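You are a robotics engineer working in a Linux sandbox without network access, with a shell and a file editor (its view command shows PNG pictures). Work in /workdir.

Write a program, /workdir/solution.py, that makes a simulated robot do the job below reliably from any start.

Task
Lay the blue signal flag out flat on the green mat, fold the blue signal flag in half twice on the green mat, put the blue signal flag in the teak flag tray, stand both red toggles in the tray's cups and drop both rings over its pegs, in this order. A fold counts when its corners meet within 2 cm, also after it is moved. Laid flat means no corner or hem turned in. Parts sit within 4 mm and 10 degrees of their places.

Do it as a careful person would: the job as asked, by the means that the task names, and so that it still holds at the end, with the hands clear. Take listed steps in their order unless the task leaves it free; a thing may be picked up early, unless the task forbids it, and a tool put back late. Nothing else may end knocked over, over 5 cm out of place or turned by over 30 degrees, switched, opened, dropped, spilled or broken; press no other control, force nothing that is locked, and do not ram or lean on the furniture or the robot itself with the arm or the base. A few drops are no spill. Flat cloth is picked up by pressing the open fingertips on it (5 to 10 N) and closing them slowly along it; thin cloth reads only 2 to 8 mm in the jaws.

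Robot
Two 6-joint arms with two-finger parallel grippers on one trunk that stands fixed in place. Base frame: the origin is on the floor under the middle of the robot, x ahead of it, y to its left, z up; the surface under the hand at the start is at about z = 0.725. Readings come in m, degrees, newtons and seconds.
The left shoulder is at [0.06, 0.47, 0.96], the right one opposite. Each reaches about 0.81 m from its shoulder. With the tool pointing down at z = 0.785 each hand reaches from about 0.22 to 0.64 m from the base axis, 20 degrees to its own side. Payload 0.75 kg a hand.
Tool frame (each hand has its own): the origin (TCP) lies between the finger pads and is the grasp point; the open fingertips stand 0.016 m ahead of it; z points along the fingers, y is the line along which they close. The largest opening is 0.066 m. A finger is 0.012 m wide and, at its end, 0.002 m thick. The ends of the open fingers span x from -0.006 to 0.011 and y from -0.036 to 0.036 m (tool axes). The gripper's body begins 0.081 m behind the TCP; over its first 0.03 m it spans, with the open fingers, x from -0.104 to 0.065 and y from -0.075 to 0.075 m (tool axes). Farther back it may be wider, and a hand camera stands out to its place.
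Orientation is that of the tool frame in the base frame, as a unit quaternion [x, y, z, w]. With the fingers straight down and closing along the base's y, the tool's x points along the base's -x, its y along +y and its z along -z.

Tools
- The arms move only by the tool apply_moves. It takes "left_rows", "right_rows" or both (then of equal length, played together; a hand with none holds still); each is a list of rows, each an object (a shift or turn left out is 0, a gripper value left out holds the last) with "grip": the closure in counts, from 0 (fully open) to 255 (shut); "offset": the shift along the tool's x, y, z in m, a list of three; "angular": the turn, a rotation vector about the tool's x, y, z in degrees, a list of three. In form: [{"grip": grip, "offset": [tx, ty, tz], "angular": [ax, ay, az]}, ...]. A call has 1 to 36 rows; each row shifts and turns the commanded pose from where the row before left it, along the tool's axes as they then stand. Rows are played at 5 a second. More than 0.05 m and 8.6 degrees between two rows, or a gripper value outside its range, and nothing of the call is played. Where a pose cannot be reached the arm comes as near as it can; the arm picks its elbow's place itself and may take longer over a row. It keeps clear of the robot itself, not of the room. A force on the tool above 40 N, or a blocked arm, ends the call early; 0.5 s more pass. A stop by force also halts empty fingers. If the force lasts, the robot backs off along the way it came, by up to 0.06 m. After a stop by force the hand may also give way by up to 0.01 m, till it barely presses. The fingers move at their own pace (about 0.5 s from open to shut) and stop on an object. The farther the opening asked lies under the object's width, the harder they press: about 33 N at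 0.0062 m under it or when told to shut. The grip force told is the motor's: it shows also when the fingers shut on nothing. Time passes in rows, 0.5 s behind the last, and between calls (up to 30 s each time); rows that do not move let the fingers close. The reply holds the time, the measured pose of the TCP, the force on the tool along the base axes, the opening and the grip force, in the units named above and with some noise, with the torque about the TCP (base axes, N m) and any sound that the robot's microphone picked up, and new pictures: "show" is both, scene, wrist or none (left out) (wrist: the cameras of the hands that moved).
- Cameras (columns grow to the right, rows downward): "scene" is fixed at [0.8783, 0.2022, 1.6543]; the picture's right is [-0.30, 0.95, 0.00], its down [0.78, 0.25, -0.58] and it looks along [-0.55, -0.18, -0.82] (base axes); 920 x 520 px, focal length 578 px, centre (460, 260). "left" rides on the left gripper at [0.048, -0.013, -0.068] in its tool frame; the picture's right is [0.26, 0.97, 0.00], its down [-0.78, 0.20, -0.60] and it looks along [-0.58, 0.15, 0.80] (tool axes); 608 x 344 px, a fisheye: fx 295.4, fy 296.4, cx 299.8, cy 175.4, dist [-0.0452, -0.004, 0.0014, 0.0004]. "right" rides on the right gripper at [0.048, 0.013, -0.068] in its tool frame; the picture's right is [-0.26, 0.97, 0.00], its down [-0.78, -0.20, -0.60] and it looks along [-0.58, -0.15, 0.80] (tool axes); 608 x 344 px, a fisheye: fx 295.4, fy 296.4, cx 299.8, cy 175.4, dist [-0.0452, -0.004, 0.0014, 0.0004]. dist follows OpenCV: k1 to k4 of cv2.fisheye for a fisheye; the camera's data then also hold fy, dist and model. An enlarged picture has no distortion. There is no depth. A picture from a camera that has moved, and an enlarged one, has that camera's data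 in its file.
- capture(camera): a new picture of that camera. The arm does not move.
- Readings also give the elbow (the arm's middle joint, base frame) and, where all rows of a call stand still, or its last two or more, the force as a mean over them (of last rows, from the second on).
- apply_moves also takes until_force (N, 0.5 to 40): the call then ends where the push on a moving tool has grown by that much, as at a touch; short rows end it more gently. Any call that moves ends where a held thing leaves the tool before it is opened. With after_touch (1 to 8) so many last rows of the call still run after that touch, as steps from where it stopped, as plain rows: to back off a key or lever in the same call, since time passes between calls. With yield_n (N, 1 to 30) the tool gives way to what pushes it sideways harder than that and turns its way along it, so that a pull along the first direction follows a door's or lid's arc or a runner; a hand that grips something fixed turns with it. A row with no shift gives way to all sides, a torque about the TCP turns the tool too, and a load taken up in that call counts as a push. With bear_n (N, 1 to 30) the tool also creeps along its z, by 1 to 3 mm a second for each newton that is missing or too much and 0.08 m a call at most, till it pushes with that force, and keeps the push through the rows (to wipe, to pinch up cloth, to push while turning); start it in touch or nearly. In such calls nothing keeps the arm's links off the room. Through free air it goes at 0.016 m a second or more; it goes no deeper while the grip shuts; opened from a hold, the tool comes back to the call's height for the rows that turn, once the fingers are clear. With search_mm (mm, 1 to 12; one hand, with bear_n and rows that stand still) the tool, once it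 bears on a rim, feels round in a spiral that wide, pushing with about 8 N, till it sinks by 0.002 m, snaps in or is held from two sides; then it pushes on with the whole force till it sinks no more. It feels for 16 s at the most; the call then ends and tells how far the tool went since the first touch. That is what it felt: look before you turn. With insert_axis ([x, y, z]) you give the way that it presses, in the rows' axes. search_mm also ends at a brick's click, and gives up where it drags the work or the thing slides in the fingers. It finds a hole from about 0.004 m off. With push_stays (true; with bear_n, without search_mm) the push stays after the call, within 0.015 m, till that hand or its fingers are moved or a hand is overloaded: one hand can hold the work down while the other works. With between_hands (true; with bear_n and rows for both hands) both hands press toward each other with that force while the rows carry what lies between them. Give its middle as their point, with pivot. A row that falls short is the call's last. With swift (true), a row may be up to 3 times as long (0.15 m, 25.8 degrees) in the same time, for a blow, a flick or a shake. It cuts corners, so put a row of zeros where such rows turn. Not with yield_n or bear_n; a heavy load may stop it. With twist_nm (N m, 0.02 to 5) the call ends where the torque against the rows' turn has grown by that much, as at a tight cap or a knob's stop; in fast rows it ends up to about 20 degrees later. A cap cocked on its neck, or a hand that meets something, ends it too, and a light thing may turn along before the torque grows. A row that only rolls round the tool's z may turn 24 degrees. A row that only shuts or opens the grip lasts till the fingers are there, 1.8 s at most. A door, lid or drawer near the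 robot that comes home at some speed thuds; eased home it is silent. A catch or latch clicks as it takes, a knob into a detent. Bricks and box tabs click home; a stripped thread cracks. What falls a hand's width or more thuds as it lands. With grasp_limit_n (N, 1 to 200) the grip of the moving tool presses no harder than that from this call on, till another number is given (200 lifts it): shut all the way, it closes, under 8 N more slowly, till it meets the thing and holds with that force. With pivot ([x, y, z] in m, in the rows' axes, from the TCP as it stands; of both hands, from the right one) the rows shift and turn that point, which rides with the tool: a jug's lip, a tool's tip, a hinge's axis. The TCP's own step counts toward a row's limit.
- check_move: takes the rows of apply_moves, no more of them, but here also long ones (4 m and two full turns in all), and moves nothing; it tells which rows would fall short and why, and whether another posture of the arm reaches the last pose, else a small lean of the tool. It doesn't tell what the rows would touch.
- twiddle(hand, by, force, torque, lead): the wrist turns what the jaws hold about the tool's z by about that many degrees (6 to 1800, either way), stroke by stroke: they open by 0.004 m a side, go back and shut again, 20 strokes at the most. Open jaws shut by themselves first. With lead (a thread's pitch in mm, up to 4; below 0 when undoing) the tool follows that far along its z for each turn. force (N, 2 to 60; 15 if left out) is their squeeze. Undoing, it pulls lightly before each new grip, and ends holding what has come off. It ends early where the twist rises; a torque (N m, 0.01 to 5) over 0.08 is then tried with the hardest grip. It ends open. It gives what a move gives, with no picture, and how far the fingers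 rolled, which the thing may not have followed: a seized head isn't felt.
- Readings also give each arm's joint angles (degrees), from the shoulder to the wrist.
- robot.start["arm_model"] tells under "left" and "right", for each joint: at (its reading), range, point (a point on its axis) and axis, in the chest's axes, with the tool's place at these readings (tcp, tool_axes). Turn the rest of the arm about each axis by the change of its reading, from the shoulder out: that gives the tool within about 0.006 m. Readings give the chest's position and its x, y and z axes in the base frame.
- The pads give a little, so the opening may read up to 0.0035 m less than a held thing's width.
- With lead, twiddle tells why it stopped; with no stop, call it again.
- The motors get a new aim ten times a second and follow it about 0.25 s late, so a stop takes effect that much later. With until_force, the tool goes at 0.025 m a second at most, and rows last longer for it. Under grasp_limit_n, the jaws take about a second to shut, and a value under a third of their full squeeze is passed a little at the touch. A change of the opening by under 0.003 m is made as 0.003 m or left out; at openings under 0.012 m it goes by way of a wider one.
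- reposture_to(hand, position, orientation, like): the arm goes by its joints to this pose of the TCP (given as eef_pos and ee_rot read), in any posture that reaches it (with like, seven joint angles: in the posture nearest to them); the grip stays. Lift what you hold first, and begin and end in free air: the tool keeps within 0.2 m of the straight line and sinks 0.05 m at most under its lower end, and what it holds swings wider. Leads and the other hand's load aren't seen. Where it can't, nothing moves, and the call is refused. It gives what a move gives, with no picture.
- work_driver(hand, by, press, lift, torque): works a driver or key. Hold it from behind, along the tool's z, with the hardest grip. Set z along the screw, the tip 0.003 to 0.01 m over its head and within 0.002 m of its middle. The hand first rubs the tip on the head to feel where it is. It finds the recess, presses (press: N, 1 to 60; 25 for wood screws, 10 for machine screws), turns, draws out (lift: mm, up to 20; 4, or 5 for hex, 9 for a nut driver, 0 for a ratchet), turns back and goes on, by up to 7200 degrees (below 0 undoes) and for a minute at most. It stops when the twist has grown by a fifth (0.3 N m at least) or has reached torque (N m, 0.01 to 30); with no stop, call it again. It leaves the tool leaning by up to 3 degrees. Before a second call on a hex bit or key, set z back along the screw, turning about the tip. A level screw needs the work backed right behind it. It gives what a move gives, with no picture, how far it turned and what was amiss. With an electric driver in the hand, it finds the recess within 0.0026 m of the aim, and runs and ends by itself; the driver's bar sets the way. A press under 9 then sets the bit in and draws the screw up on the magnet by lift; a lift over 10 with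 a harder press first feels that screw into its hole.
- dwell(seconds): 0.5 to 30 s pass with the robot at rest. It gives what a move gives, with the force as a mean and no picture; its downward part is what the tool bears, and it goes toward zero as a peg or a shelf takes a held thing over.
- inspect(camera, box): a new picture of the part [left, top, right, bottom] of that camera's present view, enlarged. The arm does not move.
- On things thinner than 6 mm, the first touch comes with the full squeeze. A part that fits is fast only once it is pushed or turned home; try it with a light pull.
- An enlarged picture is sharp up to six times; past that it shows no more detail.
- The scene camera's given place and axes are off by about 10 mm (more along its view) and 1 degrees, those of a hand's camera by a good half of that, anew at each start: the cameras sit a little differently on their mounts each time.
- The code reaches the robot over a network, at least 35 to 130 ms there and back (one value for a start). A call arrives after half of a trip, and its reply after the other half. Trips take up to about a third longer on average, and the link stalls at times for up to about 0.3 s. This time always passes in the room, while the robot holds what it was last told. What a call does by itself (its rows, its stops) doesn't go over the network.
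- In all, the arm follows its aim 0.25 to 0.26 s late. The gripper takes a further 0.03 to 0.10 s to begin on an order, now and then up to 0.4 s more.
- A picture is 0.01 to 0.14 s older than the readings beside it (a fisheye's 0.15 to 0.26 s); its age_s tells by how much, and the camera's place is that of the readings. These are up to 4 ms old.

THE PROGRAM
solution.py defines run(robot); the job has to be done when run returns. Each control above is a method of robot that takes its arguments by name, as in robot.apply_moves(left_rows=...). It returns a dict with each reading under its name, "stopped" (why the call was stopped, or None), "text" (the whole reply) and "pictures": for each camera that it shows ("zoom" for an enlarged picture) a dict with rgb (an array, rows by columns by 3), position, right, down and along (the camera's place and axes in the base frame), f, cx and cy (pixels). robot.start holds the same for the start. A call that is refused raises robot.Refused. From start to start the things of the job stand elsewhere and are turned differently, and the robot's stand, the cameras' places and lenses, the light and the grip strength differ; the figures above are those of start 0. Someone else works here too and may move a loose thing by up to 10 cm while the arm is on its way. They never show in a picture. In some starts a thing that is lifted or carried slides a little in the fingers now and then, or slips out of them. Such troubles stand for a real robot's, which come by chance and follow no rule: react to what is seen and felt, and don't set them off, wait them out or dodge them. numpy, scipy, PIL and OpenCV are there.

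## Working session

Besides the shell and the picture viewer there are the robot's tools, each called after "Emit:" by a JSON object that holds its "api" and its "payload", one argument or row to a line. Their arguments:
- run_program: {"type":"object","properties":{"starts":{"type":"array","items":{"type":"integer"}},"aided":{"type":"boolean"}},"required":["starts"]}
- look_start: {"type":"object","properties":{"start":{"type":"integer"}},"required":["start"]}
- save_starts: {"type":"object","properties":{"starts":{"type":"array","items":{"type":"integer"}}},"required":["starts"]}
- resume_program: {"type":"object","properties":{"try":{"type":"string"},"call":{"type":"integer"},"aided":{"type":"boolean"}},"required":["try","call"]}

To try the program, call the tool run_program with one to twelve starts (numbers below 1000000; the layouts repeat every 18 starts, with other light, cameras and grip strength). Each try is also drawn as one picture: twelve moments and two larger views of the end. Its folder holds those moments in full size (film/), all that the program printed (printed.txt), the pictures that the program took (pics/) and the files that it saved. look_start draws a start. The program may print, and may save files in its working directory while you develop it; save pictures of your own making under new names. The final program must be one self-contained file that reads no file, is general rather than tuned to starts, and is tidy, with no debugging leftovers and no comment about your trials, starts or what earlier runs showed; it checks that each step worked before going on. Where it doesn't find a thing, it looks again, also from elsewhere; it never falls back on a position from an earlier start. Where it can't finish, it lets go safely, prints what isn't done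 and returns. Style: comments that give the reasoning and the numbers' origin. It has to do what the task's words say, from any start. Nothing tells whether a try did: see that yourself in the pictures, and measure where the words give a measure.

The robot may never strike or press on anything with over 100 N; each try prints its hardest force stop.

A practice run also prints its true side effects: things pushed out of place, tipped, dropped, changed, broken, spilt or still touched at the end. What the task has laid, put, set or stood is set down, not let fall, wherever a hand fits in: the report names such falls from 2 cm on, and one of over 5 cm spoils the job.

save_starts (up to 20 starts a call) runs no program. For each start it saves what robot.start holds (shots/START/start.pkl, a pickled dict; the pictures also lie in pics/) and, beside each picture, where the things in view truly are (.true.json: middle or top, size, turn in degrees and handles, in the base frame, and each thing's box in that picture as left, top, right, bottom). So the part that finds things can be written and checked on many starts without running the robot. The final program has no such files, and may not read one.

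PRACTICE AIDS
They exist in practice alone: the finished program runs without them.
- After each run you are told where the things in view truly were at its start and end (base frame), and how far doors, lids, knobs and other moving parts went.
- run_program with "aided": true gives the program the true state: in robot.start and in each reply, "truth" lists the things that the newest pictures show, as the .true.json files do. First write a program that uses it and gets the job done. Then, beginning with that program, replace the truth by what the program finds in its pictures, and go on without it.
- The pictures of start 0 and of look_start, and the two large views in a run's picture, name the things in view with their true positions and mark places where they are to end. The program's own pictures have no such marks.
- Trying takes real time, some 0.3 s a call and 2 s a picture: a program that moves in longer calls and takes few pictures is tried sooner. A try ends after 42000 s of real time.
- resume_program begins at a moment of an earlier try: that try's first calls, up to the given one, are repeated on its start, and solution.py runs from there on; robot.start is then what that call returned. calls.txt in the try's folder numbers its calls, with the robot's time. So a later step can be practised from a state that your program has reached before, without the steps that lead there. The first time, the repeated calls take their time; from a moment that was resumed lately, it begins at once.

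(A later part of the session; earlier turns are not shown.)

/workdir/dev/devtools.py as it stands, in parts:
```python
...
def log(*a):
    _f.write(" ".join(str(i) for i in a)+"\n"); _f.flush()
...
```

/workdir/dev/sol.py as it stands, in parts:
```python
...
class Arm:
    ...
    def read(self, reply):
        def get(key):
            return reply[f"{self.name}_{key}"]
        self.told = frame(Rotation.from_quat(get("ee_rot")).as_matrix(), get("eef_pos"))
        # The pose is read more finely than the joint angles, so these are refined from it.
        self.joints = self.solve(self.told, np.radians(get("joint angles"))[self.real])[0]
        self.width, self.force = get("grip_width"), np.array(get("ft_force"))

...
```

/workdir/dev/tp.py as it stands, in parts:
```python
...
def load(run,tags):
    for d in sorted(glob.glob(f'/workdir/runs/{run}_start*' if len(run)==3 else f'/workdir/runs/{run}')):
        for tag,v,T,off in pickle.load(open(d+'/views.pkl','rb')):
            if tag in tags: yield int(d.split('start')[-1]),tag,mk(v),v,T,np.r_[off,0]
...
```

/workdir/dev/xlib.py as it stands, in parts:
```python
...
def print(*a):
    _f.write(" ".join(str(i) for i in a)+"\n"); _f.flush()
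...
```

```bash
cd /workdir; cat dev/devtools.py; cat dev/e_flag.py; cat dev/full.py; for s in 235 236 237 239 241 243 244 245 246 248 249 251; do echo "== $s"; grep -E "^P FOLD1|^Q FOLD2|^Q pinched" runs/052_start$s/log.txt | cut -c1-260; done
```

```text
import pickle, os, time, traceback
np.set_printoptions(suppress=True,linewidth=200,precision=4)
_f=open("log.txt","w")
def log(*a):
    _f.write(" ".join(str(i) for i in a)+"\n"); _f.flush()
def thing(r,name): return [t for t in r.get('truth',[]) if t['name']==name]
def logflag(rig,tag=''):
    f=thing(rig.reply,'blue signal flag')
    if f: f=f[0]; log('   flag',tag,f['own_corners'],'open',f['lies_open'],'top',f['top_z'])
    return f
def logarm(rig,tag,goals=None):
    for a in goals or rig.arms:
        log(f"{tag:9s}{a.name[0]} t{rig.reply['t']:.1f} tip",tips_of(a.pose).round(4),'err',((tips_of(a.pose)-tips_of(goals[a]))*1000).round(1) if goals else '','F',a.force,'w',a.width,rig.reply[a.name+'_grasp_force'],rig.reply['stopped'] or '')
def save_cal(rig,mat,name='cal.pkl'):
    pickle.dump(dict(bal=[c.balance for c in [rig.scene]+rig.arms],mat=mat.place,scene=rig.scene.mount,arms={a.name:(a.offsets,a.mount,a.command,a.grip) for a in rig.arms}),open(name,'wb'))
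def load_cal(rig,name,cmd=False):
    d=pickle.load(open(name,'rb')); rig.scene.mount=d['scene']
    for c,b in zip([rig.scene]+rig.arms,d['bal']): c.balance=b
    for a in rig.arms:
        a.offsets,a.mount=d['arms'][a.name][:2]
        if cmd: a.command,a.grip=d['arms'][a.name][2:]
    return Mat(*d['mat'])

_n=[0]
def snap(rig,tag,c=(0.42,0.02),half=0.26,z=TABLE):
    P=rig.scene_view.pixels(np.array([[c[0]+a*half*0.8,c[1]+b*half,z] for a in(-1,1) for b in(-1,1)]))
    v=rig.look(rig.scene,np.r_[np.maximum(P.min(0),0),np.minimum(P.max(0),[919,519])])
    keep(v,tag); return v
def keep(v,tag):
    _n[0]+=1; cv2.imwrite(f's{_n[0]:02d}_{tag}.jpg',np.clip(v.rgb[...,::-1],0,255).astype(np.uint8))
START=int(os.getcwd().split('start')[-1].split('_')[0])
VIEWS=[]; DEV=dict(off=np.zeros(2))
def pack(v): return dict(rgb=np.clip(v.rgb,0,255).astype(np.uint8),focal=v.focal,centre=v.centre,dist=v.dist,pose=v.pose,who=v.owner.name,tool=getattr(v.owner,'pose',None),width=getattr(v.owner,'width',None))
def mm(x): return (np.asarray(x)*1000).round().astype(int).tolist()
def truth(rig,name='blue signal flag'):
    if rig.reply.get('truth'): DEV['truth']=rig.reply['truth']
    return [t for t in DEV.get('truth',[]) if t['name']==name]
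def true_corners(rig):
    f=truth(rig); return np.array(f[0]['own_corners'])+np.r_[DEV['off'],0] if f else None
def dbg(kind,*a):
    if kind=='log': return log('  ',*a)
    if kind=='reach':
        e=np.linalg.norm(tips_of(a[0].chain(a[2])[0])-tips_of(a[1]))
        if e>0.002: log('   UNREACHED',a[0].name,mm(e),mm(tips_of(a[1])),np.degrees(a[2]).round())
        return
    rig=a[0]; t=f"t{rig.reply['t']:.0f}"
    if kind=='state':
        C=true_corners(rig); s=''
        if C is not None:
            f=truth(rig)[0]; D=np.linalg.norm(C[:,None]-C,axis=2)*1000
            s=f"C {mm(C-UP*TABLE)} d03 {D[0,3]:.0f} d12 {D[1,2]:.0f} MAX {D.max():.0f} open {f['lies_open']} top {f['top_z']}".replace(', ',',')
        log(f"S {a[1]:8s}",t,*[f"{x.name[0]}{mm(tips_of(x.pose)-UP*TABLE)}w{x.width*1000:.1f}".replace(', ',',') for x in a[2]],s,(rig.reply['stopped'] or '')[:50])
    elif kind=='stroke': log('     stroke',*[f"{x.name[0]} {np.degrees(np.arcsin(x.pose[2,1])-a[2][x]):.2f} z{(tips_of(x.pose)[2]-TABLE)*1000:.1f} F{x.force[2]:.0f} w{x.width*1000:.1f} |" for x in a[1]],(rig.reply['stopped'] or '')[:50])
    elif kind=='keep':
        truth(rig)
        for v in a[2:]: keep(v,a[1]+v.owner.name[0]); VIEWS.append((a[1],pack(v),DEV.get('truth'),DEV['off']))
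    elif kind=='zoom': dbg('keep',rig,a[1],rig.look(a[2],(120,0,480,220)))
    elif kind=='wrist': dbg('keep',rig,a[1],rig.look(a[2]))
    elif kind=='corners':
        C=true_corners(rig)
        log('   V',a[1],*[None if c is None else mm((c.point-(0 if C is None else C[i]))[:2]) for i,c in enumerate(a[2])])
    elif kind=='upper':
        C=true_corners(rig); arm,c,g=a[1:]; i=0 if c.inward[1]<0 else 1
        log('   V upper',arm.name[0],None if g is None else mm(g),'' if C is None else f"true {mm([(C[3-i]-c.point)@c.along,(C[3-i]-c.point)@c.inward])} corner err {mm((c.point-C[i])[:2])}")
    elif kind=='tray':
        T=truth(rig,'teak flag tray'); log('   V tray',t,mm(a[1].place[:2]),round(a[1].yaw,1),'' if not T else f"err {mm(a[1].place[:2]-T[0]['centre'][:2]-DEV['off'])} {a[1].yaw-T[0]['yaw']-90:.1f}")
    elif kind=='arm': x=a[2]; log(f"   A {a[1]:8s}",t,x.name[0],((tips_of(x.pose)-UP*TABLE)*1000).round(1),f"w{x.width*1000:.1f}",'F',x.force,(rig.reply['stopped'] or '')[:60],*a[3:])
    elif kind=='goal': x=a[2]; log(f"   G {a[1]:8s}",t,x.name[0],'off',((tips_of(x.pose)-tips_of(a[3]))*1000).round(1),'rot',round(np.degrees(np.linalg.norm(rotvec(x.pose[:3,:3].T@a[3][:3,:3]))),1),'F',x.force,(rig.reply['stopped'] or '')[:60])
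    elif kind=='part':
        dbg('keep',rig,a[1],a[3]); p=a[2]; T=truth(rig,'flag toggle')+truth(rig,'halyard ring'); s=''
        if p and T:
            q=min(T,key=lambda q:np.linalg.norm(q['centre']-p.centre)); s=f"err {((p.centre-q['centre']-np.r_[DEV['off'],0])*1000).round(1)} {q['name'][-6:]} tilt {q['tilt']}"
        log('   P',a[1],t,*([p.NAME,mm(p.centre-TABLE*UP),f'tilt {p.tilt:.0f}'] if p else ['NONE']),s)
    elif kind in globals(): globals()[kind](*a)
def begin(robot):
    """fresh start or resumed try"""
    path=f'/workdir/dev/cal/{START}.pkl'
    if robot.start['t']>1:
        s0=pickle.load(open('/workdir/shots/0/start.pkl','rb'))
        for k in ('arm_model','chest axes','chest position'): robot.start.setdefault(k,s0[k])
    rig=Rig(robot)
    if os.path.exists(path) and (robot.start['t']>1 or DEV.get('cached',True)):
        mat=load_cal(rig,path)
        for x in rig.arms: x.grip=255*(1-x.width/JAW)
    else:
        mat=calibrate(rig); save_cal(rig,mat)
    import json
    T=json.load(open(f'/workdir/shots/{START%18}/pics/000_scene.true.json'))['things']
    DEV['off']=mat.place[:2]-[t for t in T if t['name']=='green mat'][0]['top'][:2]
    return rig,mat
def guarded(f):
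    def run(robot):
        try: f(robot)
        except Trouble as e: log('TROUBLE',e); print('TROUBLE',e)
        except Exception: log(traceback.format_exc()); print('CRASH')
        finally: pickle.dump(VIEWS,open('views.pkl','wb'))
    return run
def fresh(rig):
    if not rig.reply.get('truth'):
        r=rig.robot.capture(camera='scene')
        if r.get('truth'): DEV['truth']=r['truth']
    return true_corners(rig)
def aim(rig,goals): log('   aim',*[f"{a.name[0]}{((tips_of(a.pose)-tips_of(T))*1000).round(1)}" for a,T in goals.items()])
def pinched(rig):
    C=fresh(rig)
    if C is not None: log('PINCH',*[f"{a.name[0]} w{a.width*1000:.1f} d {mm([tips_of(a.pose)[0]-C[i,0], C[3-i,0]-tips_of(a.pose)[0]])}" for i,a in enumerate(rig.arms)])
def aim2(rig,arm,T):
    C=true_corners(rig); log('   aim2',arm.name[0],((tips_of(arm.pose)-tips_of(T))*1000).round(1),round(wrapped(bearing(arm.pose[:3,1])-bearing(T[:3,1])),1),*([] if C is None else ['vs truth y',mm(tips_of(arm.pose)[1]-C[:,1].mean()),'yaw',round(wrapped(bearing(arm.pose[:3,1])-bearing(C[0]+C[3]-C[1]-C[2])),1)]))
def pairs(rig, tag):
    C=fresh(rig)
    if C is None: return
    f = truth(rig)[0]
    log(f"P {tag:7s} t{rig.reply['t']:.0f} L short/in/z", mm([C[0,0]-C[3,0], C[0,1]-C[3,1]]), mm(C[[0,3],2]-TABLE), 'R', mm([C[1,0]-C[2,0], C[2,1]-C[1,1]]), mm(C[[1,2],2]-TABLE), 'at', mm(C[0,:2]), mm(C[1,:2]), f['lies_open'], f['top_z'])
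def shape(rig, tag):
    C=fresh(rig)
    if C is None: return
    f = truth(rig)[0]; D = np.linalg.norm(C[:, None] - C, axis=2) * 1000; H=np.linalg.norm((C[:, None] - C)[...,:2], axis=2) * 1000; m = C.mean(0) * [1, 1, 0] + TABLE * UP
    log(f"Q {tag:7s} t{rig.reply['t']:.0f} MAX {D.max():.0f} H {H.max():.0f} at {mm(m[:2])} {mm(C - m)} top {f['top_z']}".replace(', ', ','), *[f"w{a.width*1000:.1f}" for a in rig.arms], (rig.reply['stopped'] or '')[:60])
ORDER=[216,217,218,219,220,221,222,223,224,228,230,232]
def grip(rig,arms): log('   grip',*[f"{a.name[0]} w{a.width*1000:.1f} {rig.reply[a.name+'_grasp_force']}" for a in arms])
def tips(rig,near,found):
    C=true_corners(rig)
    if found is None: return log('   tips NONE near',mm(near[:2]))
    T,u=found; m=T.mean(0) if C is None else C.mean(0)
    log('   tips',mm((T-m)[:,:2]),'spread',mm(np.linalg.norm(T[:,None]-T,axis=2).max()),'way',round(bearing(u)),'near off',mm((near-m)[:2]),'' if C is None else f"true {mm((C-m)[:,:2])}")
def calibrated(rig,mat):
    import json
    T=json.load(open(f'/workdir/shots/{START%18}/pics/000_scene.true.json'))['things']
    DEV['off']=mat.place[:2]-[t for t in T if t['name']=='green mat'][0]['top'][:2]
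    save_cal(rig,mat); log('CAL',rig.reply['t'],'mat',mm(mat.place[:2]),'off',mm(DEV['off']))
@guarded
def run(robot):
    rig,mat=begin(robot)
    keeper=TrayKeeper(rig)
    middle=fold_flag(rig,mat,keeper)
    stow_flag(rig,keeper,middle)
    shape(rig,'STOWED')
run=guarded(run)
== 235
P FOLD1   t57 L short/in/z [-29, 45] [7, 1] R [-5, -6] [9, 4] at [363, 154] [359, -216] 0.45 0.743
Q pinched t91 MAX 315 H 315 at [368,-40] [[-3,169,0],[-12,-144,9],[-12,-146,6],[26,121,4]] top 0.765 w65.8 w2.0 
Q FOLD2   t98 MAX 151 H 150 at [396,-11] [[-77,-13,17],[-36,-23,0],[46,0,2],[66,35,35]] top 0.8 w65.8 w14.5 
== 236
P FOLD1   t76 L short/in/z [-25, 28] [9, 0] R [-12, -7] [9, 3] at [351, 212] [350, -158] 0.49 0.745
Q pinched t102 MAX 280 H 280 at [328,29] [[-3,143,1],[-14,-127,9],[-6,-137,4],[24,122,0]] top 0.77 w2.3 w65.9 
Q FOLD2   t111 MAX 42 H 42 at [311,95] [[-2,20,0],[-16,-16,0],[-4,-2,0],[23,-1,1]] top 0.764 w14.5 w65.9 
== 237
P FOLD1   t61 L short/in/z [-11, -5] [0, 0] R [-5, -2] [9, 2] at [354, 153] [353, -219] 0.47 0.741
Q pinched t85 MAX 303 H 302 at [339,-28] [[5,147,0],[-12,-149,9],[-9,-149,2],[17,152,0]] top 0.765 w66.1 w2.5 
Q FOLD2   t93 MAX 138 H 137 at [346,10] [[-58,-24,0],[-34,-9,0],[34,-15,0],[58,49,15]] top 0.789 w66.1 w14.6 
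== 239
P FOLD1   t60 L short/in/z [-7, -3] [1, 0] R [-2, -7] [11, 3] at [366, 158] [361, -211] 0.44 0.74
Q pinched t78 MAX 308 H 308 at [357,-29] [[3,152,0],[-7,-150,11],[-6,-154,2],[10,154,0]] top 0.759 w65.9 w3.2 
Q FOLD2   t87 MAX 28 H 28 at [341,-7] [[1,1,1],[-11,-6,0],[-5,4,0],[16,3,0]] top 0.766 w65.9 w15.0 
== 241
P FOLD1   t60 L short/in/z [-3, -2] [1, 0] R [-7, -9] [9, 3] at [365, 214] [366, -153] 0.42 0.74
Q pinched t80 MAX 309 H 309 at [359,30] [[-9,152,1],[6,-150,9],[9,-156,5],[-6,154,0]] top 0.759 w3.2 w66.0 
Q FOLD2   t89 MAX 28 H 28 at [317,110] [[-16,1,0],[5,-12,0],[12,-3,0],[0,14,0]] top 0.757 w14.6 w66.0 
== 243
P FOLD1   t57 L short/in/z [-15, -4] [0, 0] R [1, 1] [10, 2] at [352, 216] [351, -159] 0.48 0.739
Q pinched t85 MAX 283 H 283 at [332,31] [[0,136,0],[-7,-140,10],[-8,-138,3],[14,142,0]] top 0.762 w3.2 w65.9 
Q FOLD2   t96 MAX 143 H 142 at [364,114] [[-65,-28,2],[-29,2,0],[30,-7,1],[63,34,18]] top 0.778 w15.4 w65.9 
== 244
P FOLD1   t60 L short/in/z [-4, -2] [1, 0] R [2, -4] [9, 3] at [366, 154] [362, -219] 0.44 0.741
Q pinched t80 MAX 315 H 315 at [356,-35] [[1,155,0],[-2,-155,9],[-5,-157,3],[7,158,0]] top 0.756 w66.0 w2.5 
Q FOLD2   t88 MAX 20 H 20 at [323,-12] [[-3,2,0],[-3,-8,0],[-2,-3,0],[7,9,0]] top 0.759 w66.0 w15.0 
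== 245
P FOLD1   t59 L short/in/z [-27, 25] [10, 0] R [2, 1] [10, 3] at [355, 219] [354, -153] 0.47 0.742
Q pinched t78 MAX 292 H 292 at [349,41] [[-1,148,0],[-14,-143,10],[-15,-144,3],[29,138,0]] top 0.749 w2.6 w65.9 
Q FOLD2   t86 MAX 36 H 36 at [337,102] [[-20,8,0],[0,-9,0],[4,-4,0],[16,3,0]] top 0.757 w14.4 w65.9 
== 246
P FOLD1   t64 L short/in/z [-9, -3] [0, 0] R [-1, -1] [10, 3] at [357, 267] [352, -106] 0.47 0.739
Q pinched t83 MAX 313 H 313 at [349,85] [[1,154,0],[-6,-154,12],[-5,-156,4],[10,157,0]] top 0.76 w1.8 w65.8 
Q FOLD2   t90 MAX 25 H 25 at [323,114] [[-6,3,0],[-6,-8,0],[-2,-3,0],[13,9,0]] top 0.757 w14.8 w65.8 
== 248
P FOLD1   t58 L short/in/z [-3, -6] [1, 0] R [6, -2] [14, 3] at [360, 123] [355, -249] 0.47 0.74
Q pinched t84 MAX 292 H 292 at [337,-68] [[-4,142,0],[7,-146,13],[-2,-143,3],[-2,146,0]] top 0.763 w65.9 w2.1 
Q FOLD2   t93 MAX 37 H 37 at [370,3] [[-21,-10,0],[15,-1,0],[13,5,0],[-7,5,0]] top 0.754 w65.9 w15.2 
== 249
P FOLD1   t59 L short/in/z [-24, 43] [1, 2] R [0, -7] [13, 3] at [365, 154] [362, -212] 0.44 0.743
Q pinched t78 MAX 305 H 305 at [363,-42] [[-13,160,5],[-1,-138,12],[-4,-144,3],[19,122,2]] top 0.754 w65.8 w3.6 
Q FOLD2   t91 MAX 44 H 44 at [332,-11] [[-14,14,0],[-6,-7,0],[-3,0,0],[24,-8,2]] top 0.757 w65.8 w15.3 
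== 251
P FOLD1   t57 L short/in/z [-17, 9] [15, 0] R [-9, -6] [11, 6] at [347, 151] [355, -213] 0.48 0.742
Q pinched t92 MAX 297 H 297 at [362,-35] [[-14,146,0],[1,-146,10],[9,-148,5],[5,149,0]] top 0.755 w66.1 w3.2 
Q FOLD2   t100 MAX 36 H 36 at [318,-11] [[-20,-1,0],[6,-3,0],[16,3,0],[-2,1,0]] top 0.758 w66.1 w14.8 
```

```bash
cd /workdir; ls -t dev | head -70 | tr '\n' ' '; echo; grep -l -i gather dev/*.py src_old*/*.py; cat dev/e_pinch.py; for s in 235 237 243 239 241 244; do echo "== $s"; awk '/aim2/{f=1} f{print} /^Q FOLD2/{exit}' runs/052_start$s/log.txt | cut -c1-150; done
```

```text
sol.py dry9.py e_flag.py m.png m1.png variant.txt e_pinch.py e_lift.py cal full.py devtools.py dry8.py g2.py g1.py dry7.py f1.py p3.py tp.py p2.py p1.py dry6.py z2.py z1.py zcommon.py chain.py y10.py y9.py y8.py y7.py y6.py ycommon.py y5.py y4_old.py y4.py lint.py y3.py y2.py t_cal.py t_side.py y1.py t_hair.py t_corner.py t_tray.py build.py meas.py xc3.py x18.py show.sh x17.py x16.py xc2.py x15.py xcommon.py x14.py x13.py __pycache__ x12.py x11.py x10.py fake.py r12.npy an12.py x9.py x8.py x7.py plan2.py beam.py gaps.sh x6.py col.py 
dev/z2.py
src_old4/40_touch.py
src_old4/65_fold.py
VARIANT=open('/workdir/dev/variant.txt').read().strip()
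@guarded
def run(robot):
    rig,mat=begin(robot)
    arm=min(rig.arms,key=lambda a:tips_of(a.pose)[2]); other=rig.other(arm)
    arm.grip=255*(1-0.065/JAW); arm.push=-10*UP; arm.command=arm.joints+arm.bend(arm.joints,arm.push)
    goal=rolled(arm.pose,0.0)
    tip=tips_of(arm.pose); v=rig.look(rig.scene)
    def side(tag):
        dbg('keep',rig,tag,rig.close_up(rig.scene,v,box_corners(tip-[0.0,0.05,0],tip+[0.07,0.05,0.03])))
        dbg('keep',rig,tag,rig.look(arm))
    side('open')
    stages,force=eval(VARIANT); log(VARIANT)
    if force!=10: bear(rig,[arm],force)
    for st in stages:
        stroke(rig,{arm:goal},force,{arm:[[w/1000 for w in st]]})
        side(f'w{st[-1]}')
    shape(rig,'pinched')
    take_up(rig,[arm])
    T=arm.pose
    for h in (0.06,0.19):
        rig.move({arm:shifted(T,UP*h)},0.15,rest=1)
        shape(rig,f'h{h}'); log(truth(rig)[0].get('centre'))
        if h<0.1: side('h60')
== 235
   aim2 r [ 3.3 -0.7  0.3] -0.5 vs truth y 9 yaw 2.2
     stroke r -0.09 z0.3 F15 w62.5 | 
     stroke r -0.09 z0.2 F12 w51.0 | 
     stroke r 0.03 z0.1 F16 w38.2 | 
     stroke r -0.20 z0.2 F14 w25.3 | 
     stroke r 0.03 z-0.0 F16 w11.2 | 
     stroke r -0.09 z-0.0 F14 w2.0 | 
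Q pinched t91 MAX 315 H 315 at [368,-40] [[-3,169,0],[-12,-144,9],[-12,-146,6],[26,121,4]] top 0.765 w65.8 w2.0 
   grip r w1.8 19.9
Q FOLD2   t98 MAX 151 H 150 at [396,-11] [[-77,-13,17],[-36,-23,0],[46,0,2],[66,35,35]] top 0.8 w65.8 w14.5 
== 237
   aim2 r [-0.4  3.2  1.2] 0.2 vs truth y 1 yaw 0.9
   aim2 r [-2.3 -1.9  1.1] -0.0 vs truth y 0 yaw 0.3
     stroke r -0.02 z1.1 F15 w63.3 | 
     stroke r -0.13 z0.9 F16 w51.8 | 
     stroke r -0.13 z1.2 F15 w38.1 | 
     stroke r -0.13 z1.0 F17 w24.6 | 
     stroke r -0.25 z1.0 F16 w11.5 | 
     stroke r -0.02 z1.0 F18 w2.5 | 
Q pinched t85 MAX 303 H 302 at [339,-28] [[5,147,0],[-12,-149,9],[-9,-149,2],[17,152,0]] top 0.765 w66.1 w2.5 
   grip r w1.7 17.5
Q FOLD2   t93 MAX 138 H 137 at [346,10] [[-58,-24,0],[-34,-9,0],[34,-15,0],[58,49,15]] top 0.789 w66.1 w14.6 
== 243
   aim2 l [ 2.  -2.1  1.2] 0.2 vs truth y -2 yaw 1.0
   aim2 l [-0.4  0.8  1. ] -0.2 vs truth y -1 yaw 0.8
     stroke l 0.01 z1.1 F10 w63.0 | 
     stroke l 0.01 z1.1 F12 w50.6 | 
     stroke l 0.13 z1.1 F10 w37.1 | 
     stroke l -0.10 z1.0 F12 w24.0 | 
     stroke l 0.13 z1.1 F13 w10.9 | 
     stroke l 0.01 z1.1 F14 w3.2 | 
Q pinched t85 MAX 283 H 283 at [332,31] [[0,136,0],[-7,-140,10],[-8,-138,3],[14,142,0]] top 0.762 w3.2 w65.9 
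   grip l w1.9 20.0
Q FOLD2   t96 MAX 143 H 142 at [364,114] [[-65,-28,2],[-29,2,0],[30,-7,1],[63,34,18]] top 0.778 w15.4 w65.9 
== 239
   aim2 r [ 0.4  1.5 -0.3] -0.0 vs truth y 0 yaw 0.3
     stroke r -0.04 z-0.3 F15 w63.0 | 
     stroke r -0.27 z-0.3 F16 w51.2 | 
     stroke r -0.16 z-0.3 F16 w37.8 | 
     stroke r -0.05 z-0.3 F15 w24.0 | 
     stroke r -0.05 z-0.3 F16 w10.9 | 
     stroke r -0.05 z-0.3 F17 w3.2 | 
Q pinched t78 MAX 308 H 308 at [357,-29] [[3,152,0],[-7,-150,11],[-6,-154,2],[10,154,0]] top 0.759 w65.9 w3.2 
   grip r w2.2 18.2
Q FOLD2   t87 MAX 28 H 28 at [341,-7] [[1,1,1],[-11,-6,0],[-5,4,0],[16,3,0]] top 0.766 w65.9 w15.0 
== 241
   aim2 l [2.7 0.1 0.4] -0.5 vs truth y -3 yaw -1.1
     stroke l 0.15 z0.4 F14 w62.8 | 
     stroke l 0.15 z0.2 F16 w50.0 | 
     stroke l 0.03 z0.2 F16 w37.4 | 
     stroke l 0.14 z0.2 F16 w25.6 | 
     stroke l 0.25 z0.2 F15 w12.6 | 
     stroke l 0.14 z0.3 F18 w3.2 | 
Q pinched t80 MAX 309 H 309 at [359,30] [[-9,152,1],[6,-150,9],[9,-156,5],[-6,154,0]] top 0.759 w3.2 w66.0 
   grip l w2.4 21.3
Q FOLD2   t89 MAX 28 H 28 at [317,110] [[-16,1,0],[5,-12,0],[12,-3,0],[0,14,0]] top 0.757 w14.6 w66.0 
== 244
   aim2 r [2.3 0.  0.2] -0.5 vs truth y -1 yaw -0.7
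     stroke r -0.09 z0.1 F14 w63.8 | 
     stroke r -0.30 z0.4 F15 w52.0 | 
     stroke r 0.05 z0.3 F16 w37.5 | 
     stroke r -0.07 z0.3 F14 w24.5 | 
     stroke r -0.18 z0.4 F16 w11.2 | 
     stroke r -0.18 z0.4 F16 w2.5 | 
Q pinched t80 MAX 315 H 315 at [356,-35] [[1,155,0],[-2,-155,9],[-5,-157,3],[7,158,0]] top 0.756 w66.0 w2.5 
   grip r w2.2 20.2
Q FOLD2   t88 MAX 20 H 20 at [323,-12] [[-3,2,0],[-3,-8,0],[-2,-3,0],[7,9,0]] top 0.759 w66.0 w15.0 
```

```bash
cd /workdir; cat > /tmp/g.py <<'E'
import glob,re,sys
for run in sys.argv[1:]:
  for d in sorted(glob.glob(f'runs/{run}_start*')):
    try: L=open(d+'/log.txt').read().split('\n')
    except: continue
    g1=g2=p=None; seen=False
    for l in L:
        if l.startswith('Q pinched'): seen=True; p=l
        if l.startswith('   grip'):
            if seen: g2=l.strip()
            else: g1=l.strip()
        if l.startswith('Q FOLD2'):
            print(d[5:], 'MAX',l.split()[4].rjust(4), '|',g1,'|',g2,'|', p and ' '.join(p.split()[-4:])); seen=False
E
python3 /tmp/g.py 044 045 046 047 052; cat dev/z2.py | head -80; grep -n -A22 "def gather" src_old4/40_touch.py
```

```text
044_start216 MAX   83 | None | None | None
044_start217 MAX   43 | None | None | None
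044_start218 MAX   52 | None | None | None
044_start219 MAX   24 | None | None | None
044_start220 MAX   30 | None | None | None
044_start221 MAX   86 | None | None | None
044_start222 MAX   39 | None | None | None
044_start223 MAX   64 | None | None | None
044_start224 MAX   33 | None | None | None
044_start228 MAX   50 | None | None | None
044_start230 MAX  130 | None | None | None
044_start232 MAX   84 | None | None | None
045_start216 MAX   39 | None | None | top 0.769 w65.5 w3.8
045_start217 MAX  151 | None | None | top 0.763 w66.1 w3.1
045_start218 MAX   21 | None | None | top 0.761 w3.0 w66.0
045_start219 MAX  127 | None | None | top 0.762 w66.0 w2.5
045_start220 MAX   43 | None | None | top 0.758 w66.0 w3.5
045_start221 MAX  229 | None | None | top 0.765 w65.9 w2.1
045_start222 MAX   17 | None | None | top 0.763 w66.1 w3.4
045_start223 MAX   60 | None | None | top 0.758 w2.4 w65.6
045_start224 MAX  123 | None | None | top 0.752 w66.0 w3.5
045_start228 MAX   26 | None | None | top 0.753 w2.0 w65.8
045_start230 MAX  182 | None | None | top 0.761 w65.8 w3.4
045_start232 MAX  117 | None | None | top 0.759 w2.7 w66.0
046_start216 MAX   29 | None | grip 0.0024 3.2 | top 0.756 w66.1 w2.8
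046_start217 MAX   96 | None | grip 0.0022 3.2 | top 0.764 w65.8 w2.2
046_start218 MAX   33 | None | grip 0.0022 10.0 | top 0.75 w2.2 w65.8
046_start219 MAX   24 | None | grip 0.0022 14.0 | top 0.759 w66.0 w2.2
046_start220 MAX   35 | None | grip 0.0025 7.6 | top 0.755 w65.5 w2.5
046_start221 MAX   67 | None | grip 0.0023 6.8 | top 0.759 w65.9 w2.3
046_start222 MAX   28 | None | grip 0.0027 10.7 | top 0.761 w65.4 w3.8
046_start223 MAX   65 | None | grip 0.0022 13.6 | top 0.756 w2.4 w66.0
046_start224 MAX   18 | None | grip 0.003 4.1 | top 0.756 w66.0 w3.2
046_start228 MAX   46 | None | grip 0.0018 33.1 | top 0.759 w1.8 w66.0
047_start235 MAX   25 | grip l w1.5 20.4 r w1.8 19.4 | grip r w2.0 18.7 | top 0.762 w65.8 w2.2
047_start236 MAX   27 | grip l w1.7 20.5 r w1.7 20.3 | grip l w2.1 20.1 | top 0.759 w1.9 w65.9
047_start237 MAX   81 | grip l w1.7 17.7 r w1.7 17.8 | grip r w2.5 17.9 | top 0.762 w66.1 w2.2
047_start239 MAX   20 | grip l w1.6 17.7 r w1.6 18.7 | grip r w2.6 18.5 | top 0.762 w65.9 w2.2
047_start241 MAX   33 | grip l w1.6 20.2 r w1.6 20.2 | grip l w2.0 19.6 | top 0.758 w1.8 w65.6
047_start243 MAX   27 | grip l w1.6 20.5 r w1.6 20.0 | grip l w1.9 20.3 | top 0.759 w2.2 w65.9
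047_start244 MAX  152 | grip l w1.5 20.1 r w1.8 20.2 | grip r w2.0 20.2 | top 0.758 w66.0 w2.5
047_start245 MAX  132 | grip l w1.9 19.9 r w1.9 19.9 | grip l w1.9 19.6 | top 0.762 w2.2 w65.9
047_start246 MAX   44 | grip l w1.8 20.4 r w1.8 20.5 | grip l w2.1 20.2 | top 0.753 w1.8 w66.0
047_start248 MAX   27 | grip l w1.6 19.9 r w1.6 20.3 | grip r w1.8 19.5 | top 0.768 w65.8 w1.9
047_start249 MAX   27 | grip l w1.6 26.6 r w1.6 25.6 | grip r w2.1 26.2 | top 0.756 w65.8 w2.6
047_start251 MAX   22 | grip l w1.7 17.2 r w1.7 16.8 | grip r w2.0 17.3 | top 0.761 w66.1 w2.3
052_start235 MAX  151 | grip l w1.8 19.9 r w1.8 20.6 | grip r w1.8 19.9 | top 0.765 w65.8 w2.0
052_start236 MAX   42 | grip l w1.5 20.1 r w1.7 20.1 | grip l w2.1 20.2 | top 0.77 w2.3 w65.9
052_start237 MAX  138 | grip l w1.7 17.5 r w1.7 17.6 | grip r w1.7 17.5 | top 0.765 w66.1 w2.5
052_start239 MAX   28 | grip l w1.6 18.5 r w1.6 18.0 | grip r w2.2 18.2 | top 0.759 w65.9 w3.2
052_start241 MAX   28 | grip l w1.6 20.4 r w1.6 20.6 | grip l w2.4 21.3 | top 0.759 w3.2 w66.0
052_start243 MAX  143 | grip l w1.6 20.3 r w1.6 19.5 | grip l w1.9 20.0 | top 0.762 w3.2 w65.9
052_start244 MAX   20 | grip l w1.8 20.5 r w1.8 20.1 | grip r w2.2 20.2 | top 0.756 w66.0 w2.5
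052_start245 MAX   36 | grip l w1.5 20.4 r w1.9 19.4 | grip l w2.2 20.6 | top 0.749 w2.6 w65.9
052_start246 MAX   25 | grip l w1.8 20.6 r w1.8 20.3 | grip l w2.1 20.1 | top 0.76 w1.8 w65.8
052_start248 MAX   37 | grip l w1.6 19.5 r w1.6 20.1 | grip r w1.8 20.3 | top 0.763 w65.9 w2.1
052_start249 MAX   44 | grip l w1.6 25.9 r w1.6 25.7 | grip r w2.1 26.1 | top 0.754 w65.8 w3.6
052_start251 MAX   36 | grip l w1.7 17.0 r w1.7 16.8 | grip r w2.6 17.2 | top 0.755 w66.1 w3.2
SWINGS = {  # travel, height, tilt; the first is the start
 'now': [(0, 192, 30), (90, 152, 22), (176, 80, 8), (210, 52, 0), (229, 28, -6), (236, 16, -10)],
 'fast': [(0, 185, 30), (115, 130, 20), (205, 58, 4), (240, 22, -8)],
}
def gather(rig, arm, T, force, opening, share):
    start = tips_of(arm.pose); way = unit(T[:3, 1] * [1, 1, 0]) * -np.sign(T[1, 1])
    stroke(rig, {arm: T}, force, {arm: [[opening]]})
    for w in (opening - 0.007, opening - 0.016, opening - 0.03, 0.016, 0.0):
        E = tips_at(at(start + way * share * (opening - max(w, 0.003)) / 2, tips_of(arm.pose)[2]), T[:3, :3])
        rig.move({arm: E}, 0.02, push={arm: force * (0.15 * way - UP)}, jaws={arm: w})
        if rig.reply['stopped']: arm.push = np.zeros(3); bear(rig, [arm], force)
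        stroke(rig, {arm: T}, force, {arm: [[w]]})
    log('   gathered', mm(tips_of(arm.pose) - start))

def fold2(rig, mat, arm):
    other = rig.left if arm is rig.right else rig.right; s = arm.side; o = TUNE['o2']
    C = true_corners(rig); y = C[:, 1].mean(); hem = at([C[:, 0].mean(), y], TABLE); yaw = bearing(C[0] + C[3] - C[1] - C[2]) - 90
    spot = hem - heading(yaw) * TUNE['back'] + LEFT * TUNE['ybias']; yaw += TUNE['delta']
    L = least(range(0, 30, 2), lambda l: max(arm.stretch(tips_at(spot + UP * 0.05 - LEFT * d, attitude(yaw, l))) for d in (0, 0.03)) < REACH - 0.005)
    N = tips_at(spot, attitude(yaw, L))
    if TUNE['kink']:
        K = tips_at(hem - heading(yaw) * 0.122, attitude(yaw, 8))
        rig.travel({other: resting_place(other), arm: shifted(K, UP * 0.05)}, 0.07, jaws={arm: 0.016})
        press(rig, {arm: K}, 6.0, {arm: 0.016}, 0.002, 0.024); let_up(rig, [arm]); rig.hold([arm], 1, show='wrist'); shape(rig, 'kink')
    rig.travel({other: resting_place(other), arm: shifted(N, UP * 0.06)}, 0.07, jaws={arm: o})
    aimed(rig, arm, N, TUNE['f2'], o, 0.022)
    gather(rig, arm, N, TUNE['f2'], o, 1.0); rig.hold([arm], 1, show='wrist'); shape(rig, 'shut')
    if arm.width < 0.0005: raise Trouble('no near pinch')
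    l = (FLAG[1] - o) / 2; x0, y0 = tips_of(arm.pose)[:2]
    yend = mat.place[1] - 0.105 if s > 0 else -0.14; ystart = yend + 0.275; x1 = min(mat.place[0] - 0.02, 0.40)
    def pose(x, y, h, yaw, tilt, lean=0):
        make = lambda t: tips_at([x, y, TABLE + h], tilted(attitude(yaw, lean), -LEFT, tilt - s * t))
        return make(least(range(0, 50, 2), lambda t: arm.stretch(make(t)) < REACH - 0.01))
    rig.run({arm: [arm.joints]}, push={arm: -UP})
    rig.move({arm: [pose(x0, y0, 0.02, yaw, 0, L), pose(x0, y0, 0.09, yaw, 0, L), pose(x0, y0, 0.15, yaw, 0, L / 2), pose(x0, y0, l + 0.045, yaw, 0)]}, 0.08, rest=2, show='wrist'); shape(rig, 'hang')
    P = [pose(x1, ystart - d / 1000, h / 1000, 0, t) for d, h, t in SWINGS[TUNE['swing']]]
    rig.move({arm: [shifted(P[0], UP * 0.01), P[0]]}, 0.09, rest=4)
    rig.run({arm: arm.line(P[1:], [1] * (len(P) - 1))}, swift=True, free=False)
    end = pose(x1, yend, 0.008, 0, -22)
    rig.move({arm: end}, 0.06)
    rig.hold([arm], 2, jaws={arm: 0.016})
    rig.move({arm: shifted(end, -end[:3, 2] * 0.05)}, 0.08, show='wrist'); shape(rig, 'FOLD2')

def nudge_layer(rig, arm, spot, d, force):
    out = arm.outward(spot)
    T = tips_at(spot, attitude(out, least(range(0, 45, 3), lambda l: arm.stretch(tips_at(spot + UP * 0.06 + heading(out) * 0.015, attitude(out, l))) < REACH - 0.01)))
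    rig.travel({arm: shifted(T, UP * 0.04)}, 0.05, jaws={arm: 0.003})
    press(rig, {arm: T}, force, {arm: 0.003}, 0.004, 0.02); a = tips_of(arm.pose)
    drag(rig, {arm: shifted(arm.pose, d)}, force, 0.02); b = tips_of(arm.pose)
    let_up(rig, [arm]); rig.hold([arm], 1, show='wrist')
    return b - a

SPOTS = dict(corner=(-0.03, -0.028), roll=(-0.125, -0.022), mid=(-0.075, -0.075), hem=(-0.025, -0.1))
MOVES = [('corner', 'y+'), ('roll', 'x-'), ('mid', 'y-'), ('roll', 'x+'), ('roll', 'y+'), ('corner', 'x+'), ('hem', 'y-'), ('corner', 'x-'), ('roll', 'y-')]
@guarded
def run(robot):
    rig,mat=begin(robot); k=ORDER.index(START)
    TUNE.update(open1=0.044,f1=9.0,run=0.1,bias=(0.001,0.004),o2=0.065,f2=10.0,ybias=0.003,delta=-1.5,back=[0.045,0.06,0.08][k%3],swing=['now','fast'][k//3%2],kink=k//6)
    log('mode',*[f'{a}={b}' for a,b in TUNE.items()][8:])
    keeper=TrayKeeper(rig)
    rig.travel({arm: resting_place(arm) for arm in rig.arms})
    place=choose_place(rig,mat)
    keeper.find(); keeper.make_room(0.32,place[1]-FLAG[1]/2-0.012)
    corners=lay_flat(rig,mat,place)
    if k%4==0:
        arm=rig.left; p=corners[3].spot(0.007,0.007); out=arm.outward(p); T=tips_at(p,attitude(out,15))
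        rig.travel({arm:shifted(T,UP*0.04)},0.05,jaws={arm:0.003}); press(rig,{arm:T},6.0,{arm:0.003},0.002,0.02); rig.hold([arm],1,show='wrist'); z=true_corners(rig)[3,2]
        robot.dwell(seconds=15); let_up(rig,[arm]); rig.hold([arm],3,show='wrist'); log('EAR',mm([z-TABLE,true_corners(rig)[3,2]-TABLE]))
    ends=fold1(rig,corners,place,0.33)
    if np.ptp(true_corners(rig)[:,0])>0.04: raise Trouble('fold 1')
    fold2(rig,mat,rig.right if mat.place[1]<0.02 else rig.left)
    arm=rig.left; c=at(true_corners(rig).mean(0)+[-0.06,-0.07,0],TABLE)
    v=rig.peer({arm:lookout(arm,c,0.26,0,-10),rig.right:resting_place(rig.right)},jaws={arm:JAW})[arm]
    dbg('keep',rig,'FOLD2z',rig.close_up(arm,v,[c+[x,y,0] for x in (-0.11,0.11) for y in (-0.12,0.12)]))
    if np.ptp(true_corners(rig),axis=0).max()>0.08: return
    for j in range(5):
        name,w=MOVES[(5*k+j)%9]; d=(AHEAD if w[0]=='x' else LEFT)*(0.018 if w[1]=='+' else -0.018); C=true_corners(rig)
        spot=at(C[[0,3]].mean(0)[:2]+SPOTS[name],TABLE); went=nudge_layer(rig,arm,spot,d,5.0); D=true_corners(rig)-C
        log('DRAG',name,w,mm(went[:2]),'3',mm(D[3]),'0',mm(D[0,:2]),'1',mm(D[1,:2]),'2',mm(D[2,:2]))
    v=rig.peer({arm:lookout(arm,c,0.26,0,-10)},jaws={arm:JAW})[arm]; shape(rig,'END')
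83:def gather(rig, arm, goal, force, opening):
84-    """Shut the bearing fingers while the right one stays put; so both layers rise in the ridge."""
85-    start, way = tips_of(arm.pose), unit(goal[:3, 1] * [1, 1, 0]) * -np.sign(goal[1, 1])
86-    stroke(rig, {arm: goal}, force, {arm: [[opening]]})
87-    for width in (opening - 0.007, opening - 0.016, opening - 0.03, 0.016, 0.0):
88-        tips = at(start + way * (opening - max(width, 0.003)) / 2, tips_of(arm.pose)[2])
89-        if rig.move({arm: tips_at(tips, goal[:3, :3])}, 0.02, push={arm: force * (0.15 * way - UP)},
90-                    jaws={arm: width})["stopped"]:
91-            arm.push = np.zeros(3)
92-            bear(rig, [arm], force)
93-        stroke(rig, {arm: goal}, force, {arm: [[width]]})
94-
95-
96-def has_cloth(arms):
97-    """Empty jaws read no opening at all, a ridge of this cloth 1.5 mm and more."""
98-    return all(arm.width > 0.0006 for arm in arms)
99-
100-
101-def dipped(T, way, dip, opening):
102-    """The pose with the fingertip on the given side lower than the other one by dip."""
103-    return rolled(T, -dip / opening * np.sign(T[:3, 1] @ way))
104-
105-
```

```bash
cd /workdir; for d in runs/048* runs/049* runs/050* runs/051*; do echo "== $d"; grep -v stroke $d/log.txt | cut -c1-200; done; cat dev/e_lift.py; python3 -c "
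import json
T=json.load(open('shots/0/pics/000_scene.true.json'))['things']
print([t for t in T if 'signal' in t['name']])"
```

```text
== runs/048_start245
Q pinched t95 MAX 311 H 311 at [449,17] [[2,156,4],[-3,-156,0],[5,-152,0],[-3,152,16]] top 0.762 w2.2 w65.9 
   grip l w1.9 19.8
Q h0.015  t98 MAX 305 H 305 at [451,24] [[-1,152,4],[-1,-153,0],[7,-148,0],[-6,149,16]] top 0.765 w1.9 w65.9 
Q h0.035  t100 MAX 300 H 300 at [447,20] [[-3,150,4],[1,-150,0],[10,-145,0],[-7,145,16]] top 0.795 w1.9 w65.9 
Q h0.07   t102 MAX 253 H 253 at [448,25] [[-9,126,4],[4,-128,0],[20,-120,0],[-14,122,14]] top 0.825 w1.9 w65.9 
Q h0.12   t104 MAX 177 H 177 at [452,26] [[-19,95,3],[-3,-81,0],[25,-75,0],[-2,60,9]] top 0.873 w1.9 w65.9 
== runs/049_start245
Q pinched t95 MAX 311 H 311 at [449,17] [[2,156,4],[-3,-156,0],[5,-152,0],[-3,152,16]] top 0.762 w2.2 w65.9 
   A p        t98 l [386.6  19.8  -0.8] w2.2 F [-2.7  2.8 14.8] 
   grip l w1.9 20.3
Q h0.12   t101 MAX 183 H 183 at [446,36] [[-15,90,3],[8,-92,0],[28,-84,0],[-19,88,11]] top 0.854 w1.9 w65.9 
   A h120     t101 l [383.2  23.3 101.5] w1.9 F [-0.2  0.7 -3.4] 
Q h0.17   t103 MAX 125 H 120 at [432,25] [[-43,54,1],[-23,-43,0],[46,-27,36],[19,15,22]] top 0.925 w1.9 w65.9 
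   A h170     t103 l [386.2  19.8 170.1] w1.9 F [-1.6  1.  -4.2] 
Q h0.21   t104 MAX 139 H 118 at [415,13] [[-44,19,0],[-55,-14,0],[63,-24,73],[36,20,55]] top 0.96 w1.9 w65.9 
   A h210     t104 l [385.7  19.6 204.4] w1.9 F [-4.6  7.  -3.4] 
== runs/050_start245
[[59],[52],[30],[0,0]],10
Q pinched t95 MAX 312 H 312 at [450,16] [[3,156,4],[-4,-156,0],[4,-152,0],[-2,153,14]] top 0.763 w2.6 w65.9 
   grip l w1.9 19.7
Q h0.06   t98 MAX 286 H 286 at [448,21] [[-3,143,4],[1,-144,0],[11,-138,0],[-8,138,15]] top 0.805 w1.9 w65.9 
[0.376, 0.024, 0.743]
Q h0.19   t100 MAX 128 H 117 at [423,12] [[-44,41,0],[-38,-31,0],[54,-23,52],[29,14,36]] top 0.942 w1.9 w65.9 
[0.375, 0.02, 0.832]
== runs/051_start245
[[62,59,56],[53,50,47,44],[41,38,35,32,29],[26,23,20,17,14],[11,11,0,0,0]],10
Q pinched t103 MAX 311 H 311 at [449,16] [[2,156,3],[-4,-156,0],[4,-152,0],[-1,152,15]] top 0.764 w2.2 w65.9 
   grip l w1.9 20.1
Q h0.06   t106 MAX 284 H 284 at [439,20] [[-2,143,4],[1,-142,0],[8,-140,0],[-6,138,15]] top 0.802 w1.9 w65.9 
[0.371, 0.025, 0.745]
Q h0.19   t108 MAX 68 H 67 at [425,26] [[-14,12,22],[-4,10,27],[21,-43,41],[-3,20,37]] top 0.938 w1.9 w65.9 
[0.366, 0.029, 0.849]
@guarded
def run(robot):
    rig,mat=begin(robot)
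    arm=min(rig.arms,key=lambda a:a.width); other=rig.other(arm)
    arm.grip=255; arm.push=-10*UP; arm.command=arm.joints+arm.bend(arm.joints,arm.push)
    shape(rig,'pinched')
    tip=tips_of(arm.pose)
    def side(tag):
        tip=tips_of(arm.pose)
        v=rig.look(other); dbg('keep',rig,tag,v)
        v=rig.look(rig.scene); dbg('keep',rig,tag,rig.close_up(rig.scene,v,box_corners(at(tip,TABLE)-[0.08,0.1,0],tip+[0.1,0.1,0.02])))
        dbg('arm',rig,tag,arm)
    rig.travel({other:tips_at([0.40,-0.13,TABLE+0.06],attitude(75,30))},0.05,jaws={other:JAW})
    side('p')
    take_up(rig,[arm])
    T=arm.pose
    for h in (0.12,0.17,0.21):
        rig.move({arm:shifted(T,UP*h)},0.15,rest=1)
        shape(rig,f'h{h}'); side(f'h{int(h*1000)}')
[{'name': 'blue signal flag', 'centre': [0.416, 0.02, 0.732], 'corners': [[0.566, 0.097, 0.725], [0.277, 0.141, 0.725], [0.268, -0.113, 0.736], [0.568, -0.105, 0.725]], 'top_z': 0.755, 'own_corners': [[0.277, 0.141, 0.725], [0.268, -0.113, 0.736], [0.568, -0.105, 0.725], [0.572, 0.09, 0.727]], 'lies_open': 0.63, 'box': [342, 249, 524, 425]}]
```

```bash
cd /workdir; cat dev/chain.py; cat src/10_geom.py | sed -n 1,110p
```

```text
import numpy as np
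def sim(rows,tau=0.08,damp=2.0,n=6,L=0.158):
    # rows: list of (y,h) at 0.2 s; first is the start. Returns slope of the last link and of the chord at first touch
    rows=np.array(rows,float)/1000; dt=0.0005; seg=L/n
    P=np.array([[rows[0,0],rows[0,1]-seg*i] for i in range(n+1)]); V=np.zeros_like(P); h=rows[0].copy(); h2=h.copy(); first=None; slack=1
    for k in range(int((len(rows)*0.2+0.6)/dt)):
        t=k*dt; c=np.array([np.interp(t,np.arange(len(rows))*0.2,rows[:,j]) for j in (0,1)])
        h+=(c-h)*dt/tau; h2+=(h-h2)*dt/tau
        V[:,1]-=9.81*dt; V*=1-damp*dt; Q=P+V*dt; Q[0]=h2
        for _ in range(6):
            for i in range(n):
                d=Q[i+1]-Q[i]; e=(np.hypot(*d)-seg)*d/np.hypot(*d)
                if i==0: Q[1]-=e
                else: Q[i]+=e/2; Q[i+1]-=e/2
            pen=np.maximum(-Q[:,1],0); Q[:,1]+=pen; s=Q[:,0]-P[:,0]; Q[:,0]-=np.clip(s,-0.6*pen,0.6*pen)
        V=(Q-P)/dt; P=Q
        if P[-1,1]<=1e-4 and first is None:
            a=lambda d: round(np.degrees(np.arctan2(d[0],d[1])))
            first=(round(t,2),'last',a(P[-2]-P[-1]),'chord',a(P[0]-P[-1]),'tip y',round(P[-1,0]*1000),'v',V[-1].round(2))
    return first,'end',round((P[0,0]-P[-1,0])*1000),'tip',round(P[-1,0]*1000)
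l=157
V={'now':[(0,l+35),(90,l-5),(176,80),(210,52),(229,28),(236,16)],
'fast':[(0,l+25),(135,120),(230,45),(255,20)],
'fast2':[(0,l+15),(125,95),(225,30),(245,16)],
'pre':[(100,l+35),(0,l+35),(0,l+35),(135,125),(230,45),(255,20)],
'pre0':[(100,l+35),(0,l+35),(135,125),(230,45),(255,20)],
'pre2':[(160,l+35),(80,l+35),(0,l+35),(110,125),(200,55),(235,20)],
'pre3':[(140,l+35),(0,l+35),(0,l+25),(110,110),(200,45),(230,18)],
'pre4':[(140,l+35),(0,l+35),(90,120),(180,55),(220,18)],
'pre5':[(80,l+35),(0,l+30),(0,l+20),(90,115),(170,55),(210,18)],
}
for k,r in V.items():
    for tau,damp in ((0.05,1),(0.1,1),(0.08,5)): print(k,tau,damp,*sim(r,tau,damp))
# ---------------------------------------------------------------- geometry

def unit(v):
    v = np.asarray(v, float)
    return v / (np.linalg.norm(v, axis=-1, keepdims=True) + 1e-12)


def turn(rotvec):
    return cv2.Rodrigues(np.asarray(rotvec, float))[0]


def rotvec(R):
    return Rotation.from_matrix(R).as_rotvec()


def frame(R, p):
    T = np.eye(4)
    T[:3, :3], T[:3, 3] = R, p
    return T


def inverse(T):
    return frame(T[:3, :3].T, -T[:3, :3].T @ T[:3, 3])


def apply(T, points):
    return np.asarray(points, float) @ T[:3, :3].T + T[:3, 3]


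def nudge(six):
    """A small rigid motion: rotation vector, then shift."""
    return frame(turn(six[:3]), six[3:])


def shifted(T, shift):
    return frame(T[:3, :3], T[:3, 3] + shift)


def lifted(poses, height):
    return {arm: shifted(T, UP * height) for arm, T in poses.items()}


def between(A, B, s):
    """The pose a share s of the way from A to B."""
    R = A[:3, :3] @ turn(s * rotvec(A[:3, :3].T @ B[:3, :3]))
    return frame(R, (1 - s) * A[:3, 3] + s * B[:3, 3])


def heading(degrees):
    a = np.radians(degrees)
    return np.array([np.cos(a), np.sin(a), 0.0])


def bearing(v):
    return np.degrees(np.arctan2(v[1], v[0]))


def wrapped(degrees, period=360.0):
    return (degrees + period / 2) % period - period / 2


def first_good(values, good):
    """The first of the values that is good, or else the last."""
    return next((v for v in values if good(v)), values[-1])


def at(xy, z):
    return np.array([xy[0], xy[1], z], float)


def attitude(yaw, lean=0.0, roll=0.0):
    """Tool axes for fingers that point down and lean toward the bearing yaw.

    The jaws close square to that bearing, and the hand camera looks along it.
    """
    fingers_down = np.diag([-1.0, 1.0, -1.0])
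    return Rotation.from_euler("ZYX", [yaw, -lean, roll], degrees=True).as_matrix() @ fingers_down


def tips_at(point, R):
    """The tool pose that puts the middle of the fingertips on a point."""
    return frame(R, np.asarray(point, float) - TIP * R[:, 2])


def tips_of(T):
    return T[:3, 3] + TIP * T[:3, 2]


# ---------------------------------------------------------------- pictures

class View:
    """A picture with its lens and the camera's calibrated pose."""

    def __init__(self, picture, owner, joints=None):
        self.rgb = (np.asarray(picture["rgb"]) * owner.balance).astype(np.float32)
        self.focal = np.array([picture["f"], picture.get("fy", picture["f"])])
        self.centre = np.array([picture["cx"], picture["cy"]]) - 0.5
        self.dist = picture["dist"] if picture.get("model") == "fisheye" else None
        u, _, v = np.linalg.svd(np.array([picture[k] for k in ("right", "down", "along")]).T)
        self.told = frame(u @ v, picture["position"])
        self.owner, self.joints = owner, joints
        self.place()

    def place(self):
        self.pose = self.owner.camera_pose(self.told, self.joints)
        self.eye = self.pose[:3, 3]

    def _bend(self, angle):
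        return 1 + sum(k * angle ** (2 * i + 2) for i, k in enumerate(self.dist))
```

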